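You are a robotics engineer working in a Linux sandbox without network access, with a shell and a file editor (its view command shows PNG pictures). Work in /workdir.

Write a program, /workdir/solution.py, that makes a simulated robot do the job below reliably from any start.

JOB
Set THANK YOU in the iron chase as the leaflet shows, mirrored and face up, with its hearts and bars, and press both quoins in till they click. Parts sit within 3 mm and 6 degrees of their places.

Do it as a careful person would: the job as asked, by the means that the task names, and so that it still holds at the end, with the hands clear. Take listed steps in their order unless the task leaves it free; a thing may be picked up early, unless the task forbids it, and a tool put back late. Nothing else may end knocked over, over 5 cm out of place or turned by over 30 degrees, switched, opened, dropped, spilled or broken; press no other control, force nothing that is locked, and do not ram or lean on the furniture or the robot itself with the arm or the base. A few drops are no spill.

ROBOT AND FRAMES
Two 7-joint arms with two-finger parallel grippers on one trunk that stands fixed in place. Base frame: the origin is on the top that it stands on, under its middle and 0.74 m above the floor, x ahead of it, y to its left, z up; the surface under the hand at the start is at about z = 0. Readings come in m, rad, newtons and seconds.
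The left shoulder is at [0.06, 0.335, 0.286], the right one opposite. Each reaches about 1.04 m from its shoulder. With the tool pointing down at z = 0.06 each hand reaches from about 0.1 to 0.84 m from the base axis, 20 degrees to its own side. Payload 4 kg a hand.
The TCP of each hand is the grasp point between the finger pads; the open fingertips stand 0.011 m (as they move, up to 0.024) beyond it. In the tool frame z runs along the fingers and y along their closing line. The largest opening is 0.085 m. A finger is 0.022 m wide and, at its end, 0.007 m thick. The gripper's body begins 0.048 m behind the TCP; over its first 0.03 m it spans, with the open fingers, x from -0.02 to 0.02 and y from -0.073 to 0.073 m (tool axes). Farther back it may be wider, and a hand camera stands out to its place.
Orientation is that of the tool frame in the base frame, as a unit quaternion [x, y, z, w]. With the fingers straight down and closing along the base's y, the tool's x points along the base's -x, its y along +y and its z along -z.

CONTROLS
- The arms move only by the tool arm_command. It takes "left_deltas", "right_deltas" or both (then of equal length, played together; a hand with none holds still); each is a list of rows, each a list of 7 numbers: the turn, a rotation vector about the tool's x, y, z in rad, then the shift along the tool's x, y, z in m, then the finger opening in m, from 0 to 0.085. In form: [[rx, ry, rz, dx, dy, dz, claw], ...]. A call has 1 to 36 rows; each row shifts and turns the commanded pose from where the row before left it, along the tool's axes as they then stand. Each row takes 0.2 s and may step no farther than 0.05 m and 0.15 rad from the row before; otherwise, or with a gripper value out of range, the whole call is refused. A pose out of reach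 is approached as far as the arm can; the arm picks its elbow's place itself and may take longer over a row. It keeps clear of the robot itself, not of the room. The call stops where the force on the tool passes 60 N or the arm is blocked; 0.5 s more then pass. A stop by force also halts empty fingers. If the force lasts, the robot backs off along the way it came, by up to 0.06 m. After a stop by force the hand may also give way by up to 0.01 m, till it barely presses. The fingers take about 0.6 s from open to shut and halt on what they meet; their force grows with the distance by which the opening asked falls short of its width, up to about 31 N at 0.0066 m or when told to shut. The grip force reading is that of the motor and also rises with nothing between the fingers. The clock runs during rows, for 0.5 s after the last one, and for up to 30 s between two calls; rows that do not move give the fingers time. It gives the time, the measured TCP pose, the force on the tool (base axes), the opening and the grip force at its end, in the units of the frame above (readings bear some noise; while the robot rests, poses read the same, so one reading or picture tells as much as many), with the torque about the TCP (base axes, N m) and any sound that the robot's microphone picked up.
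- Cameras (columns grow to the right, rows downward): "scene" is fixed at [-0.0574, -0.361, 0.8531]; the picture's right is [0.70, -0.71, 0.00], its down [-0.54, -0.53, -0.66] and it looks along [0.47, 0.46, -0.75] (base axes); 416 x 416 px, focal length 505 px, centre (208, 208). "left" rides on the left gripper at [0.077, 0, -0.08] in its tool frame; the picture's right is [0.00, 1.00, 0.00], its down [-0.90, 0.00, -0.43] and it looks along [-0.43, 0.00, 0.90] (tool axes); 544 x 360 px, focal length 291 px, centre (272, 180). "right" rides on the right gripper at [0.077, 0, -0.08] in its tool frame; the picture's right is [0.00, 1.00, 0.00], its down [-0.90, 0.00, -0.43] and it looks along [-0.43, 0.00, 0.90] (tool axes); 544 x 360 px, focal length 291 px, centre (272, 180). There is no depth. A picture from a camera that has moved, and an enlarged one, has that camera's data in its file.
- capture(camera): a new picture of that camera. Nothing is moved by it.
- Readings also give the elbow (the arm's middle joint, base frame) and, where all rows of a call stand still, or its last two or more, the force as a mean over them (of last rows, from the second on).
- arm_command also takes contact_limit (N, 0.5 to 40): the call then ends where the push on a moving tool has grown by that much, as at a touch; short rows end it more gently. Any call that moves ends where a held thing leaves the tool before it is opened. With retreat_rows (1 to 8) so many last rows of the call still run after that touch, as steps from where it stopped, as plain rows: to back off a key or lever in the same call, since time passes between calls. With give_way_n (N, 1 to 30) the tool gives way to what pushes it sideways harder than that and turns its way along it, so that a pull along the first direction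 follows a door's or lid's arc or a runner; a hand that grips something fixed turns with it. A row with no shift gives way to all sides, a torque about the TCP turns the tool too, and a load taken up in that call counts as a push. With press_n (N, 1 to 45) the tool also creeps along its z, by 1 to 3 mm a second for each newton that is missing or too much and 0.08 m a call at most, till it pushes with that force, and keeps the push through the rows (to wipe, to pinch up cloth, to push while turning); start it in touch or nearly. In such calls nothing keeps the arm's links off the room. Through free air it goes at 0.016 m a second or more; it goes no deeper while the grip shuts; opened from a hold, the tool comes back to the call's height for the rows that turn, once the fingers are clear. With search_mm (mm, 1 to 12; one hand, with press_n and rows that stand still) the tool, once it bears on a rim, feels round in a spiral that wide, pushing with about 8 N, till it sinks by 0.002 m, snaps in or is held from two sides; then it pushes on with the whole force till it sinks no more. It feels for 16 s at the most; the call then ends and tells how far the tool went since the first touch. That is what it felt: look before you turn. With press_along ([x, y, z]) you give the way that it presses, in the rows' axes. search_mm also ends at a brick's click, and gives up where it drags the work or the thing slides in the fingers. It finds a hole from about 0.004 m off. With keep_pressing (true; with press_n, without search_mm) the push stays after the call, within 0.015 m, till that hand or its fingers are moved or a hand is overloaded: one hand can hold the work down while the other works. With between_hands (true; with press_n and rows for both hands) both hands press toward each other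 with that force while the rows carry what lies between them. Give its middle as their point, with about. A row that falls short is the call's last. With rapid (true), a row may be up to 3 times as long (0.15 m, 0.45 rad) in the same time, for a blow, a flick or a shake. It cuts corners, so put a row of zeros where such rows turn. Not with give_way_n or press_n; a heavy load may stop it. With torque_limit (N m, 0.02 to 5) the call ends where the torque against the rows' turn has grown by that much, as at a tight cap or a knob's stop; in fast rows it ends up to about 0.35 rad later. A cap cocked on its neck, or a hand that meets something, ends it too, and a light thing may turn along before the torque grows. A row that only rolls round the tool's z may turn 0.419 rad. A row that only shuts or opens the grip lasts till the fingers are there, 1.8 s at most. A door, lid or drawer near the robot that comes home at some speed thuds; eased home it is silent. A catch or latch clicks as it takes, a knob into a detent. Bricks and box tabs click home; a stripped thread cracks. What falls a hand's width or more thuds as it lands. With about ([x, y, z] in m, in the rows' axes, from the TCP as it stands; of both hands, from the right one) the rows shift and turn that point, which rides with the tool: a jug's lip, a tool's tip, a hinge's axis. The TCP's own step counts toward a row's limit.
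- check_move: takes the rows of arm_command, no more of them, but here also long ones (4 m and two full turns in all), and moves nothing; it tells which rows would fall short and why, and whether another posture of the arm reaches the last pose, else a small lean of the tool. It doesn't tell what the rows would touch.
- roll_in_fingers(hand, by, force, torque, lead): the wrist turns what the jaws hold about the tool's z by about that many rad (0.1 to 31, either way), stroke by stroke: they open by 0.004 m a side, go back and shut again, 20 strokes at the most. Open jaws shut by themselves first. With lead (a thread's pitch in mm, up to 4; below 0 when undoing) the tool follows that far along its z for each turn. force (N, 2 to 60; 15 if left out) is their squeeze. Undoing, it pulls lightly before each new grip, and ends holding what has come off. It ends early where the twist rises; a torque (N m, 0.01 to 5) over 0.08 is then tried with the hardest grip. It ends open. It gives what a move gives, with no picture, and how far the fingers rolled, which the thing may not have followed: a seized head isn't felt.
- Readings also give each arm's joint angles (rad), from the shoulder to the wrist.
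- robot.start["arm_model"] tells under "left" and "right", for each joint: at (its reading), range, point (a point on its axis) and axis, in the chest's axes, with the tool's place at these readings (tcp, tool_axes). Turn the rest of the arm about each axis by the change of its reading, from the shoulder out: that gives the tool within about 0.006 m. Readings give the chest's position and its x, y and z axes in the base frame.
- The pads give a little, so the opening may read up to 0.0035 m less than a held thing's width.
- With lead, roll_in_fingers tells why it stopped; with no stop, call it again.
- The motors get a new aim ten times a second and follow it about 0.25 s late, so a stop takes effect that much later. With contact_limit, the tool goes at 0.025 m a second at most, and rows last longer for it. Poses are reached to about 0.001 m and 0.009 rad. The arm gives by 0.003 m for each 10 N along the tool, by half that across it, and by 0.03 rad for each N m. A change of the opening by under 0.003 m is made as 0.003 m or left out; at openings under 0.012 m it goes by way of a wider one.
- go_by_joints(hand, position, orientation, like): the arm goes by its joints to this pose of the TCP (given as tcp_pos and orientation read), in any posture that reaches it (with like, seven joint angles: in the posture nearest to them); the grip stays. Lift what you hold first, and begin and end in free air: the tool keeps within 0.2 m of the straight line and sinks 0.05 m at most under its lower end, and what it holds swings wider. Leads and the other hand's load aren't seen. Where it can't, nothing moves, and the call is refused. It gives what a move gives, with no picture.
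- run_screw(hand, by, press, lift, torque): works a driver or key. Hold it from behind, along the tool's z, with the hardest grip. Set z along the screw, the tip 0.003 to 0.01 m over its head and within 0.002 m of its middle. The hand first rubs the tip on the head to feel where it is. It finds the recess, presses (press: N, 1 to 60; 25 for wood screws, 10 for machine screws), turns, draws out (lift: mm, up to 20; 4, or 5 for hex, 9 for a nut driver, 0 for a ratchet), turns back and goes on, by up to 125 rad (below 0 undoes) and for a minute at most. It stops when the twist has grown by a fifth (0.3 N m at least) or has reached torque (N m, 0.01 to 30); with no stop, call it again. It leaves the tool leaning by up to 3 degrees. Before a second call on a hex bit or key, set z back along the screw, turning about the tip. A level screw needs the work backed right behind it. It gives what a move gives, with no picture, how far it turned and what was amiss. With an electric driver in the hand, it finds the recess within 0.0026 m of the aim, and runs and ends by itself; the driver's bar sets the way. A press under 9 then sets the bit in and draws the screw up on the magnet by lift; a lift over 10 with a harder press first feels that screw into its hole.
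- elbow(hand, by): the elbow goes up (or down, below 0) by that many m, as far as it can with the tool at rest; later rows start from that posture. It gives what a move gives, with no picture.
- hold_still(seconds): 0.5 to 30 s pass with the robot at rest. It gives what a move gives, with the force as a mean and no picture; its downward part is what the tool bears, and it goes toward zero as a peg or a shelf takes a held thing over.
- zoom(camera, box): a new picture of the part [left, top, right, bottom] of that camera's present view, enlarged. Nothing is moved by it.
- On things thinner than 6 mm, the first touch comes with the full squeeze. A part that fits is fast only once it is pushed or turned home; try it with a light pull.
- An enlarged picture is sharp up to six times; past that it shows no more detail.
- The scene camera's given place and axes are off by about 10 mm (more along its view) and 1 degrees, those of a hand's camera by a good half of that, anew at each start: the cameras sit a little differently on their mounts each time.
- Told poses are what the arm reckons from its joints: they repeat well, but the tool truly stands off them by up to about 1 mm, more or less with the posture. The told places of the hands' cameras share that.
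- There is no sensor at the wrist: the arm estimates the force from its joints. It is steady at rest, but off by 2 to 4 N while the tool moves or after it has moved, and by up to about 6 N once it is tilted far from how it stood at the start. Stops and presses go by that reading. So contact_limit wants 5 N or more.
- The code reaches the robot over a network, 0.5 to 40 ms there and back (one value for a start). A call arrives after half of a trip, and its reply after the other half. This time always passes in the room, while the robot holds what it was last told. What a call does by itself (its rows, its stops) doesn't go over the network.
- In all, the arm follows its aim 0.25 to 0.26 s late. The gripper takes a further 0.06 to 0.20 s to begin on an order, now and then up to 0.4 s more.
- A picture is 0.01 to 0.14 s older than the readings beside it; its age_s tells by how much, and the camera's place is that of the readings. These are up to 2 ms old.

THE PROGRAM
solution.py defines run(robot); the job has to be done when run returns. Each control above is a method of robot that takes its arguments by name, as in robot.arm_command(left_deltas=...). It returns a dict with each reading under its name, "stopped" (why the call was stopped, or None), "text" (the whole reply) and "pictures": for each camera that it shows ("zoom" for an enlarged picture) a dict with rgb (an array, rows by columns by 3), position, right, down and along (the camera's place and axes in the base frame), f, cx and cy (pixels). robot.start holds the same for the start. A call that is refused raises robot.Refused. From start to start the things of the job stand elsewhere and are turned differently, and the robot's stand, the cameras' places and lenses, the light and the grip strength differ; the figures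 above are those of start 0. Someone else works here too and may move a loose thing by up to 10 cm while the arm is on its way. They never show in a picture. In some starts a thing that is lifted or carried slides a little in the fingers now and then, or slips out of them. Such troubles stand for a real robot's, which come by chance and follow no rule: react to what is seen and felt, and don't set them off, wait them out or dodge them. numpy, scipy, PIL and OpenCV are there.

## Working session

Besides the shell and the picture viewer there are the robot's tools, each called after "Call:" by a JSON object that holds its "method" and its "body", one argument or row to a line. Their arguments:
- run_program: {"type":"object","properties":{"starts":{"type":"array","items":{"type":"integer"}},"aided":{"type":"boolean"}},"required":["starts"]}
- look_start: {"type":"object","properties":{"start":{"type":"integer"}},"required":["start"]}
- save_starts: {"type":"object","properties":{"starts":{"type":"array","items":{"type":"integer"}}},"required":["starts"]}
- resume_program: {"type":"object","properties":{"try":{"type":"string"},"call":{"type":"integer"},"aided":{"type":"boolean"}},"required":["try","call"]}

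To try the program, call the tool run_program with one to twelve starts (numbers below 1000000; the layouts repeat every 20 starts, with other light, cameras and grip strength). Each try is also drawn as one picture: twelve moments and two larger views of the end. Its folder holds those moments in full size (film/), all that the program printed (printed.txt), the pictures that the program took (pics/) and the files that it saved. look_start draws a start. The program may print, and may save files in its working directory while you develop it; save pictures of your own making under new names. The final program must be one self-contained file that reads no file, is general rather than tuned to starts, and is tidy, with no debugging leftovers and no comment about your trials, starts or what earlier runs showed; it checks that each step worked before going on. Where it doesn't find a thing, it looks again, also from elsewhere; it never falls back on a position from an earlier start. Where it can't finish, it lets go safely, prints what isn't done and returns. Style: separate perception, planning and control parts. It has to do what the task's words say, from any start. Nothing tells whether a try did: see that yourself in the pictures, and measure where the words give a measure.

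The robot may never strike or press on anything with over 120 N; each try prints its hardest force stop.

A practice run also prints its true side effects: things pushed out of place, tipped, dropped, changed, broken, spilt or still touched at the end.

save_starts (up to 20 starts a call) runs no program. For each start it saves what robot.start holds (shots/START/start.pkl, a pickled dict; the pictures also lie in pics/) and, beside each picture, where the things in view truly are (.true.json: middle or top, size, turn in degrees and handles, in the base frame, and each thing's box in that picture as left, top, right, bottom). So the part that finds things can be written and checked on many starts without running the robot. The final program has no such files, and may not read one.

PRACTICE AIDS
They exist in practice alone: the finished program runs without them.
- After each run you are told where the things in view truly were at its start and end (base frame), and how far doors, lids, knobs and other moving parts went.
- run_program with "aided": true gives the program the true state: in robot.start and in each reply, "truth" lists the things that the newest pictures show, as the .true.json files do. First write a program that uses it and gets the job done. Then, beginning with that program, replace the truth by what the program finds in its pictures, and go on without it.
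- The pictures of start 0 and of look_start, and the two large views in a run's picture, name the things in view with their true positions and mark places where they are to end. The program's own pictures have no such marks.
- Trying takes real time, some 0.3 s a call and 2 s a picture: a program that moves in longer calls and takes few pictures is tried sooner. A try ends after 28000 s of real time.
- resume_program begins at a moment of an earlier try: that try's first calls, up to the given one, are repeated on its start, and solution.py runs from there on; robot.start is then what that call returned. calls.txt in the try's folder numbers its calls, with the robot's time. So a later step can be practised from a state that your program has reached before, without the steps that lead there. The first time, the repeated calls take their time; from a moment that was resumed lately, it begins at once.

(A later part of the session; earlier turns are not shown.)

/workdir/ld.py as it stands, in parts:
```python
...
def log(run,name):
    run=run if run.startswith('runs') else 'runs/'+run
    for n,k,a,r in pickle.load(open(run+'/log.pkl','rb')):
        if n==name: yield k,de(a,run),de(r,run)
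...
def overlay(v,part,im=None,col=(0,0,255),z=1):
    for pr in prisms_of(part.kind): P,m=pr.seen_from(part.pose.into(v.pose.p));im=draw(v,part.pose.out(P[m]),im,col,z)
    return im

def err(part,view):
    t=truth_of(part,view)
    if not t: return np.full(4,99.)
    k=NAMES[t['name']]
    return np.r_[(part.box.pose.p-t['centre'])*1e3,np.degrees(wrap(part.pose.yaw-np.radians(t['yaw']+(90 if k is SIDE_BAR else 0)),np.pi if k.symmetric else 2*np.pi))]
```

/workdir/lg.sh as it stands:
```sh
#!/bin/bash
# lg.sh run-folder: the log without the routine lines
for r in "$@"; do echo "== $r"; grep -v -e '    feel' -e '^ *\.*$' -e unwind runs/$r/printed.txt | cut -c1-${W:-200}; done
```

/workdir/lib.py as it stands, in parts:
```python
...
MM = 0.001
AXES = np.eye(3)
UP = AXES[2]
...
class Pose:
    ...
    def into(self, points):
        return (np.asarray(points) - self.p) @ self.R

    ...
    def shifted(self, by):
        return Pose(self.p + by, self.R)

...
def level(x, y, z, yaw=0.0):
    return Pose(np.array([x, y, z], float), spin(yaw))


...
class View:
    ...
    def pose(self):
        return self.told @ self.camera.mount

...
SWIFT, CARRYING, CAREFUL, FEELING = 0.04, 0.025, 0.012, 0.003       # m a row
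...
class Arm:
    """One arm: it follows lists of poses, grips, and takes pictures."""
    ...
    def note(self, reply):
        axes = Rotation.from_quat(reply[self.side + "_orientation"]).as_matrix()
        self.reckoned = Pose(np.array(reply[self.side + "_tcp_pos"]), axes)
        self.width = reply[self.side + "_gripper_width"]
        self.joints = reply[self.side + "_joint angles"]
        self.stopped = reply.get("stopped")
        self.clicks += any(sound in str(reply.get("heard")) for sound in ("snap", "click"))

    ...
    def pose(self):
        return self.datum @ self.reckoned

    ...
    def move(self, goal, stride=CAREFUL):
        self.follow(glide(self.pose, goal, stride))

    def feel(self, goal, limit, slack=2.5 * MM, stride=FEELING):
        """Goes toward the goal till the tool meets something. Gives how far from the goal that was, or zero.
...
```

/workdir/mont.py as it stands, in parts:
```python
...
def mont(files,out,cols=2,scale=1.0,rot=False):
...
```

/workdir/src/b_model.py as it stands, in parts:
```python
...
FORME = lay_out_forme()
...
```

Call:
{"method": "run_program", "body": {
  "starts": [1,2,3,4,5,6,7,8],
  "aided": true
}}

```text
start 1: the program ran to its end; ended at 331 s after 352 calls; force stops 0; side effects: none; picture: runs/021_start1/film.png
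truly, at the start (base frame, m): letter k block middle [0.37, 0.351, 0.017], turned 173.0 degrees; letter n block middle [0.251, 0.149, 0.017], turned 57.0 degrees; letter a block middle [0.435, 0.434, 0.012], turned -24.0 degrees; letter h block middle [0.264, 0.275, 0.017], turned 45.0 degrees; letter t block middle [0.122, 0.275, 0.012], turned 51.0 degrees; heart block middle [0.421, 0.291, 0.017], turned -108.0 degrees; letter u block middle [0.266, 0.202, 0.017], turned 8.0 degrees; letter o block middle [0.51, 0.342, 0.012], turned -130.0 degrees; letter y block middle [0.142, 0.167, 0.012], turned -105.0 degrees; heart block middle [0.308, 0.436, 0.012], turned 66.0 degrees; long bar middle [0.38, -0.413, 0.013], turned 1.0 degrees; side bar middle [0.449, -0.129, 0.008], turned -115.0 degrees; short steel quoin middle [0.319, -0.256, 0.015], turned -179.0 degrees; long brass quoin middle [0.162, 0.047, 0.01], turned -32.0 degrees; handle block middle [0.398, 0.674, 0.036], turned -90.0 degrees; cross screw middle [0.398, 0.541, 0.014], turned -90.0 degrees
truly, at the end (base frame, m): letter k block middle [0.385, 0.03, 0.02], turned -90.0 degrees; letter n block middle [0.385, 0.009, 0.02], turned 90.0 degrees; letter a block middle [0.385, -0.012, 0.02], turned -90.0 degrees; letter h block middle [0.385, -0.033, 0.02], turned -90.0 degrees; letter t block middle [0.122, 0.275, 0.012], turned 51.0 degrees; heart block middle [0.421, 0.291, 0.017], turned -108.0 degrees; letter y block middle [0.142, 0.167, 0.012], turned -105.0 degrees; heart block middle [0.308, 0.436, 0.012], turned 66.0 degrees; long bar middle [0.38, -0.413, 0.013], turned 1.0 degrees; long bar middle [0.133, -0.161, 0.008], turned 91.0 degrees; side bar middle [0.449, -0.129, 0.008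], turned -115.0 degrees; short steel quoin middle [0.319, -0.256, 0.015], turned -179.0 degrees; long brass quoin middle [0.162, 0.047, 0.01], turned -32.0 degrees; type forme leaflet middle [0.59, -0.064, 0.133], turned -90.0 degrees; letter e block middle [0.406, 0.24, 0.017], turned -86.0 degrees; wood type tray middle [0.338, 0.24, 0.005], turned -90.0 degrees
                                                                                                                                                                                                                                                                                                                                                                                                                                                                                                                                                                                                                                                                                                                                                                                                                                                                                                                                                                                                                                                                                                                                                                                                                                                                                                                                                                                                                                                                                                                                                                                                                                                                                                                                                                                                                                                                                                                                                                                                                                                                                                                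                                                                                                                                                                                                                                                                                                                                                                                                                                                                                  .

start 2: the program ran to its end; ended at 745 s after 623 calls; force stops 0; side effects: none; picture: runs/021_start2/film.png
truly, at the start (base frame, m): letter k block middle [0.559, 0.377, 0.012], turned 27.0 degrees; letter n block middle [0.434, 0.499, 0.012], turned -129.0 degrees; letter a block middle [0.192, 0.369, 0.012], turned 17.0 degrees; letter h block middle [0.291, 0.015, 0.012], turned -83.0 degrees; letter t block middle [0.327, 0.143, 0.012], turned -124.0 degrees; heart block middle [0.186, 0.166, 0.012], turned 93.0 degrees; letter u block middle [0.529, 0.331, 0.012], turned 9.0 degrees; letter o block middle [0.55, 0.485, 0.012], turned -170.0 degrees; letter y block middle [0.506, 0.059, 0.012], turned -122.0 degrees; heart block middle [0.171, 0.276, 0.012], turned -150.0 degrees; long bar middle [0.252, -0.079, 0.008], turned -30.0 degrees; long bar middle [0.377, -0.209, 0.013], turned -175.0 degrees; side bar middle [0.446, -0.327, 0.013], turned -21.0 degrees; long brass quoin middle [0.227, 0.045, 0.01], turned 87.0 degrees; letter e block middle [0.456, 0.29, 0.017], turned -86.0 degrees; letter r block middle [0.388, 0.317, 0.017], turned -94.0 degrees
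truly, at the end (base frame, m): letter k block middle [0.435, 0.079, 0.02], turned -90.0 degrees; letter n block middle [0.435, 0.059, 0.02], turned 90.0 degrees; letter a block middle [0.435, 0.038, 0.02], turned -90.0 degrees; letter h block middle [0.435, 0.016, 0.02], turned -90.0 degrees; letter t block middle [0.435, -0.003, 0.02], turned -90.0 degrees; heart block middle [0.397, 0.08, 0.02], turned -90.0 degrees; letter u block middle [0.397, 0.061, 0.02], turned -90.0 degrees; letter o block middle [0.397, 0.039, 0.02], turned 90.0 degrees; letter y block middle [0.397, 0.017, 0.02], turned -90.0 degrees; heart block middle [0.397, -0.003, 0.02], turned -90.0 degrees; long bar middle [0.252, -0.079, 0.008], turned -30.0 degrees; long bar middle [0.416, 0.039, 0.016], turned -89.0 degrees; side bar middle [0.446, -0.327, 0.013], turned -21.0 degrees; short steel quoin middle [0.158, -0.125, 0.01], turned -65.0 degrees; long brass quoin middle [0.227, 0.045, 0.01], turned 87.0 degrees; bar tray middle [0.388, -0.25, 0.005], turned -90.0 degrees
                                                                                                                                                                                                                                                                                                                                                                                                                                                                                                                                                                                                                                                                                                                                                                                                                                                                                                                                                                                                                                                                                                                                                                                                                                                                                                                                                                                  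                                                                                                                                                                                                                                                                                                                                                                                                                                                                                                                                                                                                                                                                                                                                                                                                                                                                                                                                                                                                                                                                                                                                                                                                                .

start 3: the program ran to its end; ended at 1738 s after 1396 calls; force stops 0; side effects: none; picture: runs/021_start3/film.png
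truly, at the start (base frame, m): letter k block middle [0.414, 0.139, 0.017], turned -123.0 degrees; letter n block middle [0.246, 0.149, 0.017], turned -30.0 degrees; letter a block middle [0.448, 0.445, 0.012], turned 50.0 degrees; letter h block middle [0.347, 0.322, 0.017], turned 129.0 degrees; letter t block middle [0.173, 0.063, 0.012], turned -54.0 degrees; heart block middle [0.074, 0.243, 0.012], turned -177.0 degrees; letter u block middle [0.398, 0.281, 0.017], turned -158.0 degrees; letter o block middle [0.55, 0.34, 0.012], turned -140.0 degrees; letter y block middle [0.343, 0.091, 0.012], turned 85.0 degrees; heart block middle [0.107, 0.047, 0.012], turned 37.0 degrees; long bar middle [0.416, -0.164, 0.008], turned -9.0 degrees; long bar middle [0.293, -0.36, 0.013], turned -157.0 degrees; side bar middle [0.414, -0.288, 0.013], turned -103.0 degrees; long brass quoin middle [0.205, -0.056, 0.01], turned 125.0 degrees; type forme leaflet middle [0.592, -0.038, 0.133], turned -90.0 degrees; letter r block middle [0.338, 0.267, 0.017], turned -94.0 degrees
truly, at the end (base frame, m): letter k block middle [0.385, 0.03, 0.02], turned -90.0 degrees; letter n block middle [0.385, 0.009, 0.02], turned -90.0 degrees; letter a block middle [0.385, -0.012, 0.02], turned -90.0 degrees; letter h block middle [0.385, -0.033, 0.02], turned -90.0 degrees; letter t block middle [0.385, -0.053, 0.02], turned -90.0 degrees; heart block middle [0.347, -0.053, 0.02], turned -90.0 degrees; letter u block middle [0.348, 0.011, 0.02], turned -90.0 degrees; letter o block middle [0.348, -0.011, 0.02], turned -90.0 degrees; letter y block middle [0.347, -0.033, 0.02], turned -90.0 degrees; heart block middle [0.348, 0.03, 0.02], turned -90.0 degrees; long bar middle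 [0.366, -0.011, 0.016], turned -90.0 degrees; long bar middle [0.329, -0.011, 0.016], turned 90.0 degrees; side bar middle [0.36, -0.068, 0.016], turned 0.0 degrees; short steel quoin middle [0.36, -0.087, 0.018], turned -90.0 degrees; long brass quoin middle [0.31, -0.012, 0.018], turned 90.0 degrees; axle nut middle [0.338, 0.541, 0.012], turned -90.0 degrees
                                                                                                                                                                                                                                                                                                                                                                                                                                                                                                                                                                                                                                                                                                                                                                                                                                                                                                                                                                                                                                                                                                                                                                                                                                                                                                                                                                                                                                                                                                                                                                                                                                                                                                                                                                                                                                                                                                                                                                                                                                                                                                                   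                                                                                                                                                                                                                                                                                                                                                                                                                                                                               .

start 4: the program ran to its end; ended at 446 s after 384 calls; force stops 0; side effects: none; picture: runs/021_start4/film.png
truly, at the start (base frame, m): letter k block middle [0.618, 0.305, 0.012], turned 107.0 degrees; letter n block middle [0.217, 0.229, 0.012], turned -85.0 degrees; letter a block middle [0.167, 0.234, 0.012], turned -153.0 degrees; letter h block middle [0.224, 0.068, 0.012], turned 159.0 degrees; letter t block middle [0.503, 0.089, 0.012], turned -16.0 degrees; heart block middle [0.569, 0.479, 0.012], turned 8.0 degrees; letter u block middle [0.575, 0.278, 0.012], turned -178.0 degrees; letter o block middle [0.365, 0.357, 0.017], turned -58.0 degrees; letter y block middle [0.247, 0.124, 0.012], turned 72.0 degrees; heart block middle [0.176, 0.284, 0.012], turned -105.0 degrees; long bar middle [0.399, -0.191, 0.013], turned -122.0 degrees; long bar middle [0.282, -0.068, 0.008], turned 110.0 degrees; side bar middle [0.218, -0.388, 0.008], turned -74.0 degrees; short steel quoin middle [0.476, -0.281, 0.015], turned -78.0 degrees; type forme leaflet middle [0.632, 0.022, 0.133], turned -91.0 degrees; letter e block middle [0.456, 0.29, 0.017], turned -86.0 degrees
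truly, at the end (base frame, m): letter k block middle [0.435, 0.08, 0.02], turned -90.0 degrees; letter n block middle [0.435, 0.059, 0.02], turned -90.0 degrees; letter a block middle [0.435, 0.038, 0.02], turned -90.0 degrees; letter h block middle [0.435, 0.017, 0.02], turned -90.0 degrees; letter t block middle [0.435, -0.003, 0.02], turned -90.0 degrees; heart block middle [0.569, 0.479, 0.012], turned 8.0 degrees; letter u block middle [0.575, 0.278, 0.012], turned -178.0 degrees; letter o block middle [0.365, 0.357, 0.017], turned -58.0 degrees; letter y block middle [0.247, 0.124, 0.012], turned 72.0 degrees; heart block middle [0.176, 0.284, 0.012], turned -105.0 degrees; long bar middle [0.399, -0.191, 0.013], turned -122.0 degrees; long bar middle [0.282, -0.068, 0.008], turned 110.0 degrees; short steel quoin middle [0.476, -0.281, 0.015], turned -78.0 degrees; bar tray middle [0.388, -0.25, 0.005], turned -90.0 degrees; letter r block middle [0.388, 0.317, 0.017], turned -94.0 degrees; letter s block middle [0.32, 0.371, 0.017], turned -94.0 degrees
                                                                                                                                                                                                                                                                                                                                                                                                                                                                                                                                                                                                                                                                                                                                                                                                                                                                                                                                                                                                                                                                                                                                                                                                                                                                                                                                                                      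                                                                                                                                                                                                                                                                                                                                                                                                                                                                                                                                                                                                                                                                                                                                                                                                                                                                                                                                                                                                                                                                                                                                                                                                                            .

start 5: the program ran to its end; ended at 767 s after 620 calls; force stops 0; side effects: none; picture: runs/021_start5/film.png
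truly, at the start (base frame, m): letter k block middle [0.163, 0.187, 0.012], turned -108.0 degrees; letter n block middle [0.349, 0.147, 0.017], turned -5.0 degrees; letter a block middle [0.32, 0.261, 0.017], turned 160.0 degrees; letter h block middle [0.471, 0.149, 0.017], turned -126.0 degrees; letter t block middle [0.239, 0.095, 0.012], turned -52.0 degrees; heart block middle [0.495, -0.103, 0.012], turned 59.0 degrees; letter u block middle [0.637, 0.241, 0.012], turned 55.0 degrees; letter o block middle [0.239, -0.037, 0.012], turned 63.0 degrees; letter y block middle [0.446, 0.451, 0.012], turned -75.0 degrees; heart block middle [0.524, 0.247, 0.012], turned -94.0 degrees; long bar middle [0.198, -0.131, 0.008], turned 157.0 degrees; long bar middle [0.381, -0.34, 0.013], turned 129.0 degrees; side bar middle [0.403, -0.262, 0.013], turned -53.0 degrees; short steel quoin middle [0.297, -0.048, 0.01], turned -169.0 degrees; long brass quoin middle [0.262, 0.026, 0.01], turned 43.0 degrees; letter e block middle [0.456, 0.24, 0.017], turned -86.0 degrees
truly, at the end (base frame, m): letter k block middle [0.435, 0.03, 0.02], turned -90.0 degrees; letter n block middle [0.435, 0.009, 0.02], turned -90.0 degrees; letter a block middle [0.435, -0.012, 0.02], turned -90.0 degrees; letter h block middle [0.435, -0.033, 0.02], turned -90.0 degrees; letter t block middle [0.435, -0.053, 0.02], turned -90.0 degrees; heart block middle [0.398, 0.03, 0.02], turned -90.0 degrees; letter u block middle [0.398, 0.011, 0.02], turned -90.0 degrees; letter o block middle [0.397, -0.011, 0.02], turned 90.0 degrees; letter y block middle [0.397, -0.033, 0.02], turned -90.0 degrees; heart block middle [0.397, -0.053, 0.02], turned -90.0 degrees; long bar middle [0.416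, -0.011, 0.016], turned -90.0 degrees; long bar middle [0.379, -0.011, 0.016], turned -90.0 degrees; side bar middle [0.41, -0.068, 0.016], turned 0.0 degrees; short steel quoin middle [0.41, -0.087, 0.018], turned -90.0 degrees; long brass quoin middle [0.36, -0.012, 0.018], turned -90.0 degrees; axle nut middle [0.388, 0.541, 0.012], turned -90.0 degrees
                                                                                                                                                                                                                                                                                                                                                                                                                                                                                                                                                                                                                                                                                                                                                                                                                                                                                                                                                                                                                                                                                                                                                                                                                                                                                                                                                                                                                                                                                                                                                                                                                                                                                                                                                                                                                                                                                                                                                                                                                                                                                                                        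                                                                                                                                                                                                                                                                                                                                                                                                                                                                          .

start 6: the program ran to its end; ended at 972 s after 775 calls; force stops 0; side effects: none; picture: runs/021_start6/film.png
truly, at the start (base frame, m): letter k block middle [0.294, 0.07, 0.012], turned -104.0 degrees; letter n block middle [0.285, -0.05, 0.012], turned -130.0 degrees; letter a block middle [0.566, 0.215, 0.012], turned 12.0 degrees; letter h block middle [0.431, 0.41, 0.012], turned -86.0 degrees; letter t block middle [0.493, -0.047, 0.012], turned 12.0 degrees; heart block middle [0.534, 0.385, 0.012], turned -42.0 degrees; letter u block middle [0.439, 0.202, 0.017], turned 119.0 degrees; letter o block middle [0.199, 0.065, 0.012], turned -33.0 degrees; letter y block middle [0.289, 0.023, 0.012], turned -120.0 degrees; heart block middle [0.332, 0.208, 0.017], turned -41.0 degrees; long bar middle [0.329, -0.478, 0.008], turned -39.0 degrees; long bar middle [0.339, -0.244, 0.013], turned 34.0 degrees; side bar middle [0.453, -0.371, 0.013], turned -8.0 degrees; short steel quoin middle [0.207, -0.093, 0.01], turned -125.0 degrees; long brass quoin middle [0.15, -0.336, 0.01], turned 138.0 degrees; type forme leaflet middle [0.639, -0.03, 0.133], turned -90.0 degrees
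truly, at the end (base frame, m): letter k block middle [0.435, 0.03, 0.02], turned -90.0 degrees; letter n block middle [0.435, 0.009, 0.02], turned -90.0 degrees; letter a block middle [0.435, -0.012, 0.02], turned -90.0 degrees; letter h block middle [0.435, -0.034, 0.02], turned -90.0 degrees; letter t block middle [0.435, -0.053, 0.02], turned -89.0 degrees; heart block middle [0.235, -0.025, 0.012], turned -91.0 degrees; letter u block middle [0.397, 0.007, 0.02], turned -89.0 degrees; letter o block middle [0.396, -0.015, 0.02], turned -89.0 degrees; letter y block middle [0.396, -0.038, 0.02], turned -88.0 degrees; heart block middle [0.45, -0.212, 0.017], turned -90.0 degrees; long bar middle [0.416, -0.013, 0.016], turned -89.0 degrees; long bar middle [0.339, -0.244, 0.013], turned 34.0 degrees; side bar middle [0.453, -0.371, 0.013], turned -8.0 degrees; short steel quoin middle [0.207, -0.093, 0.01], turned -125.0 degrees; long brass quoin middle [0.15, -0.336, 0.01], turned 138.0 degrees; wood type tray middle [0.388, 0.24, 0.005], turned -90.0 degrees
                                                                                                                                                                                                                                                                                                                                                                                                                                                                                                                                                                                                                                                                                                                                                                                                                                                                                                                                                                                                                                                                                                                                                                                                                                                                                                                                                                    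                                                                                                                                                                                                                                                                                                                                                                                                                                                                                                                                                                                                                                                                                                                                                                                                                                                                                                                                                                                                                                                                                                                                                                                                                              .

start 7: the program ran to its end; ended at 881 s after 712 calls; force stops 0; side effects: none; picture: runs/021_start7/film.png
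truly, at the start (base frame, m): letter k block middle [0.15, 0.269, 0.012], turned -90.0 degrees; letter n block middle [0.44, 0.283, 0.017], turned 178.0 degrees; letter h block middle [0.252, -0.004, 0.012], turned -37.0 degrees; letter t block middle [0.362, 0.384, 0.012], turned -179.0 degrees; heart block middle [0.403, 0.404, 0.012], turned -3.0 degrees; letter u block middle [0.306, -0.011, 0.012], turned 98.0 degrees; letter o block middle [0.185, -0.006, 0.012], turned -30.0 degrees; letter y block middle [0.588, 0.37, 0.012], turned 162.0 degrees; heart block middle [0.588, 0.203, 0.012], turned 3.0 degrees; long bar middle [0.502, -0.158, 0.008], turned 73.0 degrees; long bar middle [0.13, -0.231, 0.008], turned -128.0 degrees; side bar middle [0.293, -0.116, 0.008], turned -104.0 degrees; short steel quoin middle [0.52, -0.519, 0.01], turned -50.0 degrees; long brass quoin middle [0.221, -0.242, 0.01], turned -156.0 degrees; letter e block middle [0.456, 0.19, 0.017], turned -86.0 degrees; type forme leaflet middle [0.649, -0.106, 0.133], turned -89.0 degrees
truly, at the end (base frame, m): letter t block middle [0.435, -0.103, 0.02], turned -90.0 degrees; heart block middle [0.39, -0.271, 0.017], turned -90.0 degrees; letter y block middle [0.396, -0.083, 0.02], turned -90.0 degrees; heart block middle [0.586, 0.204, 0.012], turned 4.0 degrees; long bar middle [0.416, -0.061, 0.016], turned -90.0 degrees; long bar middle [0.381, -0.206, 0.008], turned 3.0 degrees; side bar middle [0.293, -0.116, 0.008], turned -104.0 degrees; long brass quoin middle [0.221, -0.242, 0.01], turned -156.0 degrees; bar tray middle [0.388, -0.35, 0.005], turned -90.0 degrees; type forme leaflet middle [0.649, -0.106, 0.133], turned -89.0 degrees; axle nut middle [0.388, 0.491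, 0.012], turned -90.0 degrees; stubby screwdriver middle [0.323, 0.525, 0.022], turned -90.0 degrees; frame tray middle [0.388, 0.575, 0.011], turned -90.0 degrees; handle block middle [0.448, 0.624, 0.036], turned -90.0 degrees; letter s block middle [0.32, 0.271, 0.017], turned -94.0 degrees; axle plate middle [0.386, 0.637, 0.048], turned -90.0 degrees
                                                                                                                                                                                                                                                                                                                                                                                                                                                                                                                                                                                                                                                                                                                                                                                                                                                                                                                                                                                                                                                                                                                                                                                                                                                                                                                                                                                                                                                                                                                                                                                                                                                                                                                                                                                                                                                                                                                                                                                                                                                                                                                         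                                                                                                                                                                                                                                                                                                                                                                                                                                                                         .

start 8: the program ran to its end; ended at 794 s after 654 calls; force stops 0; side effects: none; picture: runs/021_start8/film.png
truly, at the start (base frame, m): letter k block middle [0.44, 0.119, 0.017], turned 85.0 degrees; letter n block middle [0.234, -0.131, 0.012], turned 51.0 degrees; letter a block middle [0.246, 0.118, 0.012], turned -2.0 degrees; letter h block middle [0.391, 0.044, 0.012], turned -92.0 degrees; letter t block middle [0.527, 0.327, 0.012], turned -155.0 degrees; heart block middle [0.438, 0.24, 0.017], turned -102.0 degrees; letter u block middle [0.252, -0.072, 0.012], turned -133.0 degrees; letter o block middle [0.498, 0.004, 0.012], turned -18.0 degrees; letter y block middle [0.489, -0.06, 0.012], turned -176.0 degrees; heart block middle [0.187, 0.179, 0.012], turned -62.0 degrees; long bar middle [0.45, -0.333, 0.013], turned -98.0 degrees; long bar middle [0.307, -0.056, 0.008], turned -96.0 degrees; side bar middle [0.321, -0.204, 0.008], turned -180.0 degrees; short steel quoin middle [0.398, -0.365, 0.015], turned -172.0 degrees; long brass quoin middle [0.385, -0.293, 0.015], turned 92.0 degrees; letter e block middle [0.456, 0.19, 0.017], turned -86.0 degrees
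truly, at the end (base frame, m): letter k block middle [0.435, -0.02, 0.02], turned -90.0 degrees; letter n block middle [0.435, -0.041, 0.02], turned 90.0 degrees; letter a block middle [0.435, -0.062, 0.02], turned -90.0 degrees; letter h block middle [0.435, -0.083, 0.02], turned -90.0 degrees; letter t block middle [0.435, -0.103, 0.02], turned -90.0 degrees; heart block middle [0.398, -0.02, 0.02], turned -90.0 degrees; letter u block middle [0.398, -0.039, 0.02], turned -90.0 degrees; letter o block middle [0.398, -0.06, 0.02], turned -90.0 degrees; letter y block middle [0.398, -0.082, 0.02], turned -90.0 degrees; heart block middle [0.398, -0.102, 0.02], turned -90.0 degrees; long bar middle [0.416, -0.061, 0.016], turned -90.0 degrees; long bar middle [0.379, -0.061, 0.016], turned -90.0 degrees; side bar middle [0.41, -0.118, 0.016], turned -180.0 degrees; short steel quoin middle [0.41, -0.137, 0.018], turned -90.0 degrees; long brass quoin middle [0.36, -0.062, 0.018], turned 90.0 degrees; axle nut middle [0.388, 0.491, 0.012], turned -90.0 degrees
                                                                                                                                                                                                                                                                                                                                                                                                                                                                                                                                                                                                                                                                                                                                                                                                                                                                                                                                                                                                                                                                                                                                                                                                                                                                                                                                                                         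                                                                                                                                                                                                                                                                                                                                                                                                                                                                                                                                                                                                                                                                                                                                                                                                                                                                                                                                                                                                                                                                                                                                                                                                                         .
```

```bash
cd /workdir && ls -d runs/021* && for s in 1 2 3 4 5 6 7 8; do echo "== $s"; grep -v -e '^\[' -e '^ *\.*$' runs/021_start$s/printed.txt | uniq -c | cut -c1-150; grep -e STOP -e HEARD -e LOCK -e END runs/021_start$s/printed.txt | cut -c1-120; done
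```

```text
runs/021_start1
runs/021_start2
runs/021_start3
runs/021_start4
runs/021_start5
runs/021_start6
runs/021_start7
runs/021_start8
== 1
     10 T: no way to take it
      1 Not done: the T would not go in.
[352 331s] END cpu 43
== 2
      1 K: it is not where it was
      1 N: stopped in row 18 (left hand): the held thing left the tool; the commanded pose is now the measured one
     10 long bar: the fingers met something on their way down
      1 Not done: the long bar would not go in.
[177 184s] STOP stopped in row 18 (left hand): the held thing left the tool; the commanded pose is now the
[623 745s] END cpu 65
== 3
      1 H: stopped in row 10 (left hand): the held thing left the tool; the commanded pose is now the measured one
      1 long bar: it met something on its way down
      1 long bar: stopped in row 5 (right hand): the held thing left the tool; the commanded pose is now the measured one
      6 long bar: it was not found
[228 259s] STOP stopped in row 10 (left hand): the held thing left the tool; the commanded pose is now the
[373 456s] STOP stopped in row 5 (right hand): the held thing left the tool; the commanded pose is now the
[1387 1726s] HEARD snap
[1388 1727s] LOCK brass quoin True
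[1391 1732s] HEARD snap
[1392 1733s] LOCK steel quoin True
[1396 1738s] END cpu 201
== 4
     10 long bar: the fingers met something on their way down
      1 Not done: the long bar would not go in.
[384 446s] END cpu 46
== 5
      1 N: it is not where it was
[611 755s] HEARD snap
[612 756s] LOCK brass quoin True
[615 762s] HEARD snap
[616 763s] LOCK steel quoin True
[620 767s] END cpu 51
== 6
      1 H: it is not where it was
      3 heart: no way to take it
      4 heart: it met something on its way down
      1 Not done: the heart would not go in.
[775 972s] END cpu 75
== 7
      1 A: stopped in row 8 (right hand): the held thing left the tool; the commanded pose is now the measured one
      1 T: it is not where it was
      1 heart: stopped in row 5 (left hand): the held thing left the tool; the commanded pose is now the measured one
      1 heart: stopped in row 6 (left hand): the held thing left the tool; the commanded pose is now the measured one
      3 long bar: no way to take it
      1 long bar: it met something on its way down
      1 long bar: stopped in row 27 (left hand): the held thing left the tool; the commanded pose is now the measured one
      3 long bar: the fingers met something on their way down
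      1 Not done: the long bar would not go in.
[223 239s] STOP stopped in row 8 (right hand): the held thing left the tool; the commanded pose is now the
[391 448s] STOP stopped in row 5 (left hand): the held thing left the tool; the commanded pose is now the 
[405 464s] STOP stopped in row 6 (left hand): the held thing left the tool; the commanded pose is now the 
[668 827s] STOP stopped in row 27 (left hand): the held thing left the tool; the commanded pose is now the
[712 881s] END cpu 67
== 8
[645 782s] HEARD snap
[646 784s] LOCK brass quoin True
[649 788s] HEARD snap
[650 790s] LOCK steel quoin True
[654 794s] END cpu 61
```

```bash
cd /workdir && ./lg.sh 021_start1 | tail -22; grep -A14 -m1 'push T' runs/021_start4/printed.txt | cut -c1-170; grep -B6 -A3 -m1 'fingers met' runs/021_start2/printed.txt | cut -c1-170
```

```text
[333 322s] CHECK (row 9: the arm would meet the robot's body; short by 0.008 m and 0.01
T: no way to take it
[335 325s] CHECK (row 9: the arm would meet the robot's body; short by 0.008 m and 0.01
[336 325s] CHECK (row 9: the arm would meet the robot's body; short by 0.008 m and 0.01
[337 325s] CHECK (row 9: the arm would meet the robot's body; short by 0.008 m and 0.01
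[338 325s] CHECK (row 9: the arm would meet the robot's body; short by 0.008 m and 0.01
[339 325s] CHECK (row 9: the arm would meet the robot's body; short by 0.008 m and 0.01
[340 325s] CHECK (row 9: the arm would meet the robot's body; short by 0.008 m and 0.01
[341 325s] CHECK (row 9: the arm would meet the robot's body; short by 0.008 m and 0.01
[342 325s] CHECK (row 9: the arm would meet the robot's body; short by 0.008 m and 0.01
T: no way to take it
[344 328s] CHECK (row 9: the arm would meet the robot's body; short by 0.008 m and 0.01
[345 328s] CHECK (row 9: the arm would meet the robot's body; short by 0.008 m and 0.01
[346 328s] CHECK (row 9: the arm would meet the robot's body; short by 0.008 m and 0.01
[347 328s] CHECK (row 9: the arm would meet the robot's body; short by 0.008 m and 0.01
[348 328s] CHECK (row 9: the arm would meet the robot's body; short by 0.008 m and 0.01
[349 328s] CHECK (row 9: the arm would meet the robot's body; short by 0.008 m and 0.01
[350 328s] CHECK (row 9: the arm would meet the robot's body; short by 0.008 m and 0.01
[351 328s] CHECK (row 9: the arm would meet the robot's body; short by 0.008 m and 0.01
T: no way to take it
Not done: the T would not go in.
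[352 331s] END cpu 43
[270 324s]     push T
[273 325s]   chase 5 T least 0.80 worst 0.3 err [-0.9  0.3 -0.3] -0.2 tilt 0
[274 325s]   plan right final c0.2 lean 0 q [ 0.4  0.4 -0.2  1.8 -0.1  0.8  1. ]
[279 330s]   locate long bar 0.94 [281. -69.   7.] err [-0.8 -0.7 -0.6] 0.2 tilt 0
[280 330s]   plan right final c0.2 lean 0 q [ 0.6  0.4 -0.2  2.2  0.2  0.5  1. ]
[284 337s]     feel 4.6 [0.6 0.2 4.6] F [-0.6 -0.9  0.5]
long bar: the fingers met something on their way down
[286 338s]   plan right final c0.2 lean 0 q [ 0.6  0.4 -0.2  2.2  0.2  0.5  1. ]
[290 342s]   locate long bar 0.94 [281. -69.   7.] err [-0.9 -0.9 -0.6] 0.2 tilt 0
[291 342s]   plan right final c0.2 lean 0 q [ 0.6  0.4 -0.2  2.2  0.2  0.5  1. ]
[295 349s]     feel 4.8 [0.8 0.7 4.7] F [-0.5 -0.5  1.3]
long bar: the fingers met something on their way down
[297 350s]   plan right final c0.2 lean 0 q [ 0.5  0.4 -0.2  2.2  0.2  0.5  1. ]
[301 354s]   locate long bar 0.93 [281. -68.   7.] err [-1.  -0.4 -0.6] 0.2 tilt 0
[302 354s]   plan right final c0.2 lean 0 q [ 0.6  0.4 -0.2  2.2  0.2  0.5  1. ]
[509 618s]     push heart
[512 620s]   chase 11 heart least 0.79 worst 1.2 err [-0.7 -1.  -0.3] -0.2 tilt 0
[513 620s]   plan right final c0.3 lean 0 q [ 0.2  0.4 -0.5  1.8  0.   0.8  0.9]
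[518 626s]   locate long bar 0.92 [251. -81.   7.] err [-1.1 -1.7 -0.6] -0.3 tilt 0
[519 626s]   plan right final c0.2 lean 0 q [ 0.3  0.5 -0.6  2.2  0.5  0.6  1.3]
[523 633s]     feel 4.9 [0.9 0.8 4.7] F [ 2.  -1.   2.3]
long bar: the fingers met something on their way down
[525 635s]   plan right final c0.2 lean 0 q [ 0.3  0.5 -0.6  2.2  0.5  0.6  1.3]
[529 638s]   locate long bar 0.92 [251. -80.   7.] err [-1.1 -1.5 -0.6] -0.4 tilt 0
[530 638s]   plan right final c0.2 lean 0 q [ 0.3  0.5 -0.6  2.2  0.5  0.6  1.3]
```

```bash
cd /workdir && ./lg.sh 021_start6 | tail -72 | cut -c1-150
```

```text
[467 576s]   chase 7 heart least 0.84 worst 0.8 err [-0.9  1.2 -0.3] -0.2 tilt 0
[468 576s]   plan right final c0.4 lean 0 q [ 0.5  0.3  0.   1.9 -0.3  0.8  1.3]
[473 582s]   locate U 0.95 [439. 203.  16.] err [-0.4  0.9 -0.3] -0.3 tilt 0
[474 582s]   plan right final c0.3 lean 0 q [ 1.   1.   0.   0.9 -0.   1.2  1.1]
[481 596s]   held 0.90 moved [-0.4 -0.6 -0. ] 0.0 err [1.  0.5 0.6] -0.3 tilt 0
[496 618s]     push U
[499 620s]   chase 8 U least 0.82 worst 0.7 err [-0.2  1.3 -0.3] -0.8 tilt 0
[500 620s]   plan right final c0.2 lean 0 q [ 1.4  0.8  1.   1.4 -0.5  1.4 -2. ]
[505 631s]   locate O 0.87 [199.  66.  11.] err [-0.2  1.4 -0.3] -0.1 tilt 0
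[506 631s]   plan right final c0.1 lean 0 q [ 1.1  0.6 -0.1  1.9  0.1  0.7  1.2]
[513 642s]   held 0.81 moved [-1.3  0.1  0. ] 0.0 err [0.5 0.8 0.2] -0.1 tilt 0
[528 664s]     push O
[531 665s]   chase 9 O least 0.89 worst 0.8 err [-0.8  0.7 -0.3] -0.2 tilt 0
[532 665s]   plan right final c0.1 lean 0 q [ 0.4  0.3 -0.1  1.9 -0.3  0.8  1.3]
[537 670s]   locate Y 0.98 [289.  25.  11.] err [-0.3  1.7 -0.3] -0.2 tilt 0
[538 670s]   plan right final c0.1 lean 0 q [ 1.2  0.6  0.3  1.9 -0.2  0.7  0.3]
[545 680s]   held 0.80 moved [-0.1  0.3  0. ] 0.0 err [ 0.2  0.1 -0.5] -0.2 tilt 1
[560 702s]     push Y
[563 704s]   chase 10 Y least 0.78 worst 0.8 err [-0.7  0.4 -0.3] -0.3 tilt 0
[565 707s]   plan left final c0.7 lean 0 q [ 0.1  0.2  0.5  1.6 -0.1  1.4  1.9]
[570 712s]   locate heart 0.76 [532. 386.  11.] err [-2.   1.4 -0.3] -0.3 tilt 0
[571 712s]   plan left final c0.0 lean 0 q [ 0.2  0.7  0.5  1.7 -0.4  0.8  1.2]
[578 724s]   held 0.82 moved [ 0.7 -0.6  0. ] 0.0 err [0.  2.  0.1] -0.0 tilt 0
[593 747s]     push heart
[596 749s]   chase 11 heart least 0.81 worst 8.6 err [-0.2  1.1 -0.3] 0.2 tilt 0
[606 764s]     push heart
[606 764s]     push Y
[609 765s]   chase 11 heart least 0.64 worst 6.2 err [-0.6  1.4 -0.3] 0.1 tilt 0
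[614 774s]     push heart
[618 780s]     push heart
[621 781s]   chase 11 heart least 0.71 worst 2.8 err [-0.4  0.8 -0.3] -0.2 tilt 0
[625 788s]     push heart
[628 789s]   chase 11 heart least 0.71 worst 2.8 err [-0.5  0.8 -0.3] -0.3 tilt 0
[629 789s]   plan left STAGE [240.  -30.   10.6] c8.1 lean 20 q [ 0.7  0.4  0.1  1.8 -0.3  0.8  1.2]
[634 795s]   locate heart 0.95 [397. -51.  19.] err [-0.4  1.4 -0.3] 0.0 tilt 0
[635 795s]   plan left STAGE [240.  -30.   10.6] c8.6 lean 30 q [ 1.1  0.9  0.3  1.2 -0.   1.3  0.7]
[642 806s]   held 0.91 moved [-0.4 -0.2  0. ] 0.0 err [0.4 2.5 0.6] 0.0 tilt 1
heart: no way to take it
heart: no way to take it
heart: no way to take it
[650 821s]   plan left STAGE [ 450.  -210.    10.6] c8.4 lean 20 q [1.4 0.9 0.3 1.4 0.  1.4 0.4]
[655 828s]   locate heart 0.97 [394.  31.  19.] err [-1.   0.7 -0.3] 0.3 tilt 0
[656 828s]   plan left STAGE [ 450.  -210.    10.6] c7.1 lean 0 q [ 0.3  0.5 -0.2  2.  -0.5  0.5  1.5]
[660 833s]   locate heart 0.73 [394.  31.  19.] err [-1.1  1.2 -0.3] 0.1 tilt 0
[661 833s]   plan left STAGE [ 450.  -210.    10.6] c7.0 lean 0 q [ 0.8  0.6  0.1  1.8 -0.1  0.8  0.9]
[668 846s]   held 0.84 moved [-0.1  0.3 -0. ] 0.0 err [0.5 1.2 0.1] 0.1 tilt 0
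[675 858s]   plan right final c4.0 lean 40 q [-0.   0.2  0.3  1.6 -0.   1.4  1.9]
[680 863s]   locate heart 0.91 [239. -31.  11.] err [-0.5  1.9 -0.3] -0.4 tilt 0
[681 863s]   plan right final c3.4 lean 40 q [ 1.2  0.9 -0.1  1.5  0.3  1.5  0.2]
[688 873s]   held 0.81 moved [-0.3  0.3 -0. ] 0.0 err [ 0.4  2.1 -0.5] 1.0 tilt 1
[694 880s]   held 0.87 moved [-1.7 -0.   0.5] 4.6 err [ 1.2  0.6 -0.4] 0.5 tilt 4
heart: it met something on its way down
[700 887s]   plan right final c3.4 lean 40 q [ 1.1  0.8 -0.1  1.6  0.3  1.4  0.2]
[705 891s]   locate heart 0.91 [237. -30.  11.] err [-0.7  2.3 -0.3] -0.1 tilt 0
[706 891s]   plan right final c3.4 lean 40 q [ 1.2  0.9 -0.1  1.5  0.3  1.5  0.2]
[713 901s]   held 0.86 moved [0.1 0.1 0. ] 0.0 err [ 0.5  2.5 -0.5] -0.1 tilt 0
[719 907s]   held 0.90 moved [-2.7  0.   1.2] 5.7 err [ 0.1  0.2 -0.3] -0.8 tilt 5
heart: it met something on its way down
[725 915s]   plan right final c3.4 lean 40 q [ 1.1  0.8 -0.2  1.6  0.3  1.3  0.1]
[730 919s]   locate heart 0.90 [237. -28.  11.] err [-0.3  2.  -0.3] 0.2 tilt 0
[731 919s]   plan right final c3.4 lean 40 q [ 1.2  0.9 -0.2  1.5  0.3  1.5  0.1]
[738 929s]   held 0.80 moved [-0.3 -0.1  0. ] 0.0 err [ 0.6  2.7 -0.7] 1.0 tilt 1
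[744 935s]   held 0.89 moved [-1.9  0.   1.3] 1.9 err [ 1.2  0.5 -0.7] 0.4 tilt 2
heart: it met something on its way down
[750 943s]   plan right final c3.4 lean 40 q [ 1.1  0.9 -0.2  1.5  0.3  1.4  0.1]
[755 946s]   locate heart 0.93 [235. -26.  11.] err [-0.6  1.8 -0.3] 0.0 tilt 0
[756 946s]   plan right final c3.4 lean 40 q [ 1.1  0.9 -0.2  1.5  0.3  1.5  0.1]
[763 956s]   held 0.84 moved [-0.3  0.3  0. ] 0.0 err [ 1.   2.  -0.7] 0.9 tilt 1
[770 964s]   held 0.81 moved [-4.1 -0.   0.6] 13.7 err [ 1.3  0.2 -0.1] 0.2 tilt 13
heart: it met something on its way down
Not done: the heart would not go in.
[775 972s] END cpu 75
```

```bash
cd /workdir && sed -n '/^\[578 /,/^\[629 /p' runs/021_start6/printed.txt | cut -c1-150; cat > s11.py <<'E'
from ld import *
import sys
ims=[]
for k,a,r in log(sys.argv[1],'see_in_chase'):
    parts,v,chase=a
    if k in map(int,sys.argv[2:]):
        print(k)
        for p,s in zip(r,FORME): print('  ',p.kind.name,round(p.sure,2),((chase.into(p.pose.p)-s.pose.p)*1e3).round(1),err(p,v).round(1))
        im=None
        for p in r: im=overlay(v,p,im,z=1)
        ims.append(im)
mont(ims,'v/m.png',2)
E
python3 s11.py 021_start6 563 596 609 628
```

```text
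[578 724s]   held 0.82 moved [ 0.7 -0.6  0. ] 0.0 err [0.  2.  0.1] -0.0 tilt 0
[580 728s]     feel 0.0 [ 0.6 -0.2  3.9] F [0.4 3.9 4.6]
[585 736s]     feel 0.0 [ 0.7 -0.2 -0.7] F [ 1.7  1.  -0.5]
[586 738s]     feel 0.0 [-1.5 -0.2 -0. ] F [-1.   2.  -0.3]
[590 743s]     feel 0.0 [-0.9  0.2  0.1] F [ 2.   1.2 -0.6]
[591 745s]     feel 0.0 [-0.1 -2.3  0.4] F [ 0.4 -1.1 -2.1]
[593 747s]     push heart
[596 749s]   chase 11 heart least 0.81 worst 8.6 err [-0.2  1.1 -0.3] 0.2 tilt 0
[598 753s]     feel 0.0 [0.8 0.4 0.2] F [ 0.5 -0.3 -2.8]
[599 754s]     feel 0.0 [-1.4  0.1  0.2] F [-1.7  0.2  0.3]
[603 760s]     feel 0.0 [-0.2 -0.5 -0. ] F [ 0.4  1.3 -0.3]
[604 761s]     feel 0.0 [-0.3 -1.8  1.9] F [ 0.2 -2.7 -1.8]
[606 764s]     push heart
[606 764s]     push Y
[609 765s]   chase 11 heart least 0.64 worst 6.2 err [-0.6  1.4 -0.3] 0.1 tilt 0
[611 770s]     feel 0.0 [-0.6 -0.1  0.1] F [ 2.5  1.  -2.6]
[612 772s]     feel 2.8 [ 0.1 -2.6  0.9] F [-0.2  0.6  0.6]
[614 774s]     push heart
[617 779s]     feel 4.5 [-0.  -0.1  4.5] F [ 0.1  0.4 -0.6]
[618 780s]     push heart
[621 781s]   chase 11 heart least 0.71 worst 2.8 err [-0.4  0.8 -0.3] -0.2 tilt 0
[624 786s]     feel 4.7 [0.1 0.6 4.7] F [ 1.7  2.  -1.7]
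[625 788s]     push heart
[628 789s]   chase 11 heart least 0.71 worst 2.8 err [-0.5  0.8 -0.3] -0.3 tilt 0
[629 789s]   plan left STAGE [240.  -30.   10.6] c8.1 lean 20 q [ 0.7  0.4  0.1  1.8 -0.3  0.8  1.2]
563
   K 0.87 [ 0.3  0.1 -0. ] [-0.3  0.3 -0.3 -0. ]
   N 0.9 [ 0.3  0.2 -0. ] [-0.3  1.  -0.3 -0.1]
   A 0.92 [ 0.2  0.2 -0. ] [-0.3  0.5 -0.3 -0.3]
   H 0.93 [ 0.4  0.2 -0. ] [-0.3  1.1 -0.3 -0.1]
   T 0.87 [ 0.4  0.2 -0. ] [-0.3  0.9 -0.3 -0.4]
   long bar 0.78 [ 0.7  0.3 -0. ] [ 0.1  1.1 -0.6  0.6]
   heart 0.85 [ 0.2 -0.2 -0. ] [-0.1  1.  -0.3 -0. ]
   U 0.95 [ 0.3 -0.1 -0. ] [ 0.   0.6 -0.3 -0.1]
   O 0.93 [ 0.3  0.1 -0. ] [-0.8  0.3 -0.3  0.5]
   Y 0.96 [ 0.2  0.2 -0. ] [-0.7  0.4 -0.3 -0.3]
596
   K 0.86 [-0.1  0.2 -0. ] [-0.2  0.7 -0.3  0.2]
   N 0.89 [-0.1  0.2 -0. ] [-0.2  1.4 -0.3 -0. ]
   A 0.93 [-0.2  0.2 -0. ] [-0.2  0.9 -0.3 -0.2]
   H 0.94 [ 0.   0.2 -0. ] [-0.3  1.6 -0.3 -0.2]
   T 0.89 [ 0.   0.2 -0. ] [-0.3  1.3 -0.3 -0.4]
   long bar 0.9 [ 0.2 -0.  -0. ] [-0.2  1.6 -0.6 -0. ]
   heart 0.81 [-0.2 -0.2 -0. ] [-0.   1.4 -0.3  0.2]
   U 0.93 [-0.1 -0.1 -0. ] [ 0.1  1.  -0.3  0.2]
   O 0.9 [-0.2  0.1 -0. ] [-0.8  1.8 -0.3 -0.4]
   Y 0.85 [ 3.1 -0.3 -0. ] [-0.2  1.5 -0.3  0. ]
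   heart 0.93 [ 8.5 -1.3 -0. ] [-0.2  1.1 -0.3  0.2]
609
   K 0.87 [-0.3  0.2 -0. ] [-0.2  0.9 -0.3  0.2]
   N 0.88 [-0.2  0.3 -0. ] [-0.2  1.5 -0.3 -0.2]
   A 0.92 [-0.3  0.2 -0. ] [-0.2  1.  -0.3 -0.1]
   H 0.95 [ 0.1  0.1 -0. ] [-0.3  1.5 -0.3  0.1]
   T 0.89 [ 0.6  0.  -0. ] [-0.5  0.7 -0.3 -0.2]
   long bar 0.64 [ 1.3 -1.7 -0. ] [-0.8  1.5 -0.6 -0.6]
   heart 0.88 [-0.4 -2.8 -0. ] [-0.7  1.6 -0.3 -0.3]
   U 0.94 [-0.2 -2.  -0. ] [-0.8  1.1 -0.3  0.2]
   O 0.84 [-0.3 -1.7 -0. ] [-0.5  0.8 -0.3 -1.7]
   Y 0.91 [ 0. -1. -0.] [-0.8  1.6 -0.3 -0.4]
   heart 0.89 [ 6.1 -0.7 -0. ] [-0.6  1.4 -0.3  0.1]
628
   K 0.89 [-0.4  0.2 -0. ] [-0.2  1.  -0.3  0.1]
   N 0.88 [-0.2  0.3 -0. ] [-0.2  1.5 -0.3 -0.1]
   A 0.87 [-0.3  0.2 -0. ] [-0.3  1.  -0.3 -0.1]
   H 0.95 [ 0.1  0.1 -0. ] [-0.4  1.5 -0.3  0.3]
   T 0.89 [ 0.6  0.  -0. ] [-0.5  0.8 -0.3 -0.3]
   long bar 0.71 [ 1.2 -1.1 -0. ] [-1.2  1.6 -0.6 -0.8]
   heart 0.84 [-0.5 -2.8 -0. ] [-0.6  1.7 -0.3 -0. ]
   U 0.96 [-0.2 -1.8 -0. ] [-0.7  1.1 -0.3 -0.3]
   O 0.94 [-0.3 -1.5 -0. ] [-0.3  0.9 -0.3 -0.1]
   Y 0.9 [-0.2 -0.8 -0. ] [-0.7  0.8 -0.3  0. ]
   heart 0.77 [-0.2 -0.6 -0. ] [-0.5  0.8 -0.3 -0.3]
```

View /workdir/v/m.png

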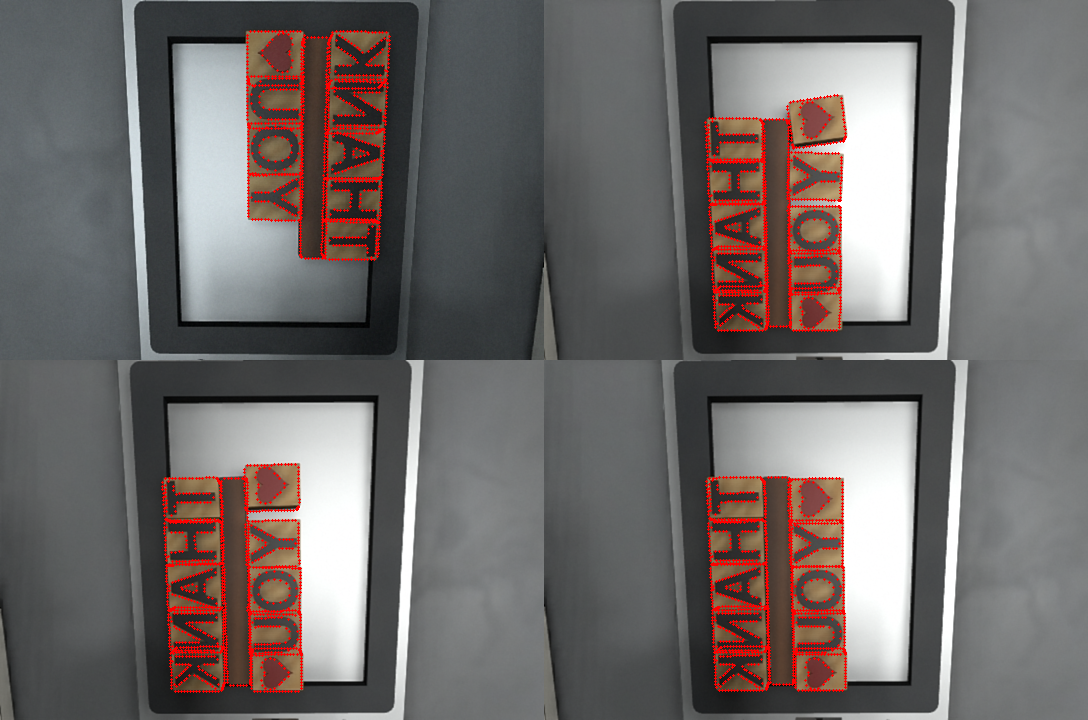

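```bash
cd /workdir && sed -n '586,594p;603,606p;611,613p' runs/021_start6/calls.txt | cut -c1-330; ls runs/021_start6 runs/021_start6/film | head -30
```

```text
586 737.7 s arm_command
587 738.9 s arm_command
588 740.0 s arm_command
589 741.0 s arm_command
590 743.4 s arm_command
591 744.9 s arm_command
592 746.0 s arm_command
593 747.1 s arm_command
594 747.1 s check_move
603 759.6 s arm_command
604 761.3 s arm_command
605 762.5 s arm_command
606 763.8 s arm_command
611 769.8 s arm_command
612 771.6 s arm_command
613 772.5 s arm_command
runs/021_start6:
calls.txt
film
film.png
log.pkl
pics
printed.txt
solution.py

runs/021_start6/film:
00_0s.png
01_48s.png
02_90s.png
03_115s.png
04_161s.png
05_228s.png
06_318s.png
07_442s.png
08_609s.png
09_713s.png
10_836s.png
11_972s.png
```

```bash
cd /workdir && cat lib.py > solution.py && cat >> solution.py <<'E'

np.set_printoptions(precision=1,suppress=True,linewidth=200)
def run(robot):
    class R:
        Refused=robot.Refused
        start=robot.start
        def __getattr__(s,k):
            def f(**a):
                r=getattr(robot,k)(**a)
                if k=='arm_command': print('   ',r['stopped'],r['text'][:260].replace('\n',' '))
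                s.last=r
                return r
            return f
    r=R()
    arm=Arm.__new__(Arm);arm.robot=r;arm.side='left';arm.datum=level(0,0,0);arm.opening=0.0;arm.clicks=0;arm.held=None;arm.note(robot.start)
    def show(tag):
        t=robot.capture(camera='left')['truth']
        print(tag,arm.pose.p*1e3,[(x['name'][:8],np.array(x['centre'])*1e3,x['yaw'],x['tilt']) for x in t if ('heart' in x['name'] or ' y ' in x['name']) and x['centre'][1]<0])
    print(arm.pose.R)
    show('start');p0=arm.pose
    arm.feel(p0.shifted(AXES[1]*10.5*MM),5.0,4.5*MM);show('pushed')
    arm.move(p0.shifted(AXES[1]*5*MM),FEELING);show('back')
    arm.move(arm.pose.shifted(UP*0.0225));show('up')
E
```

```text
(no output)
```

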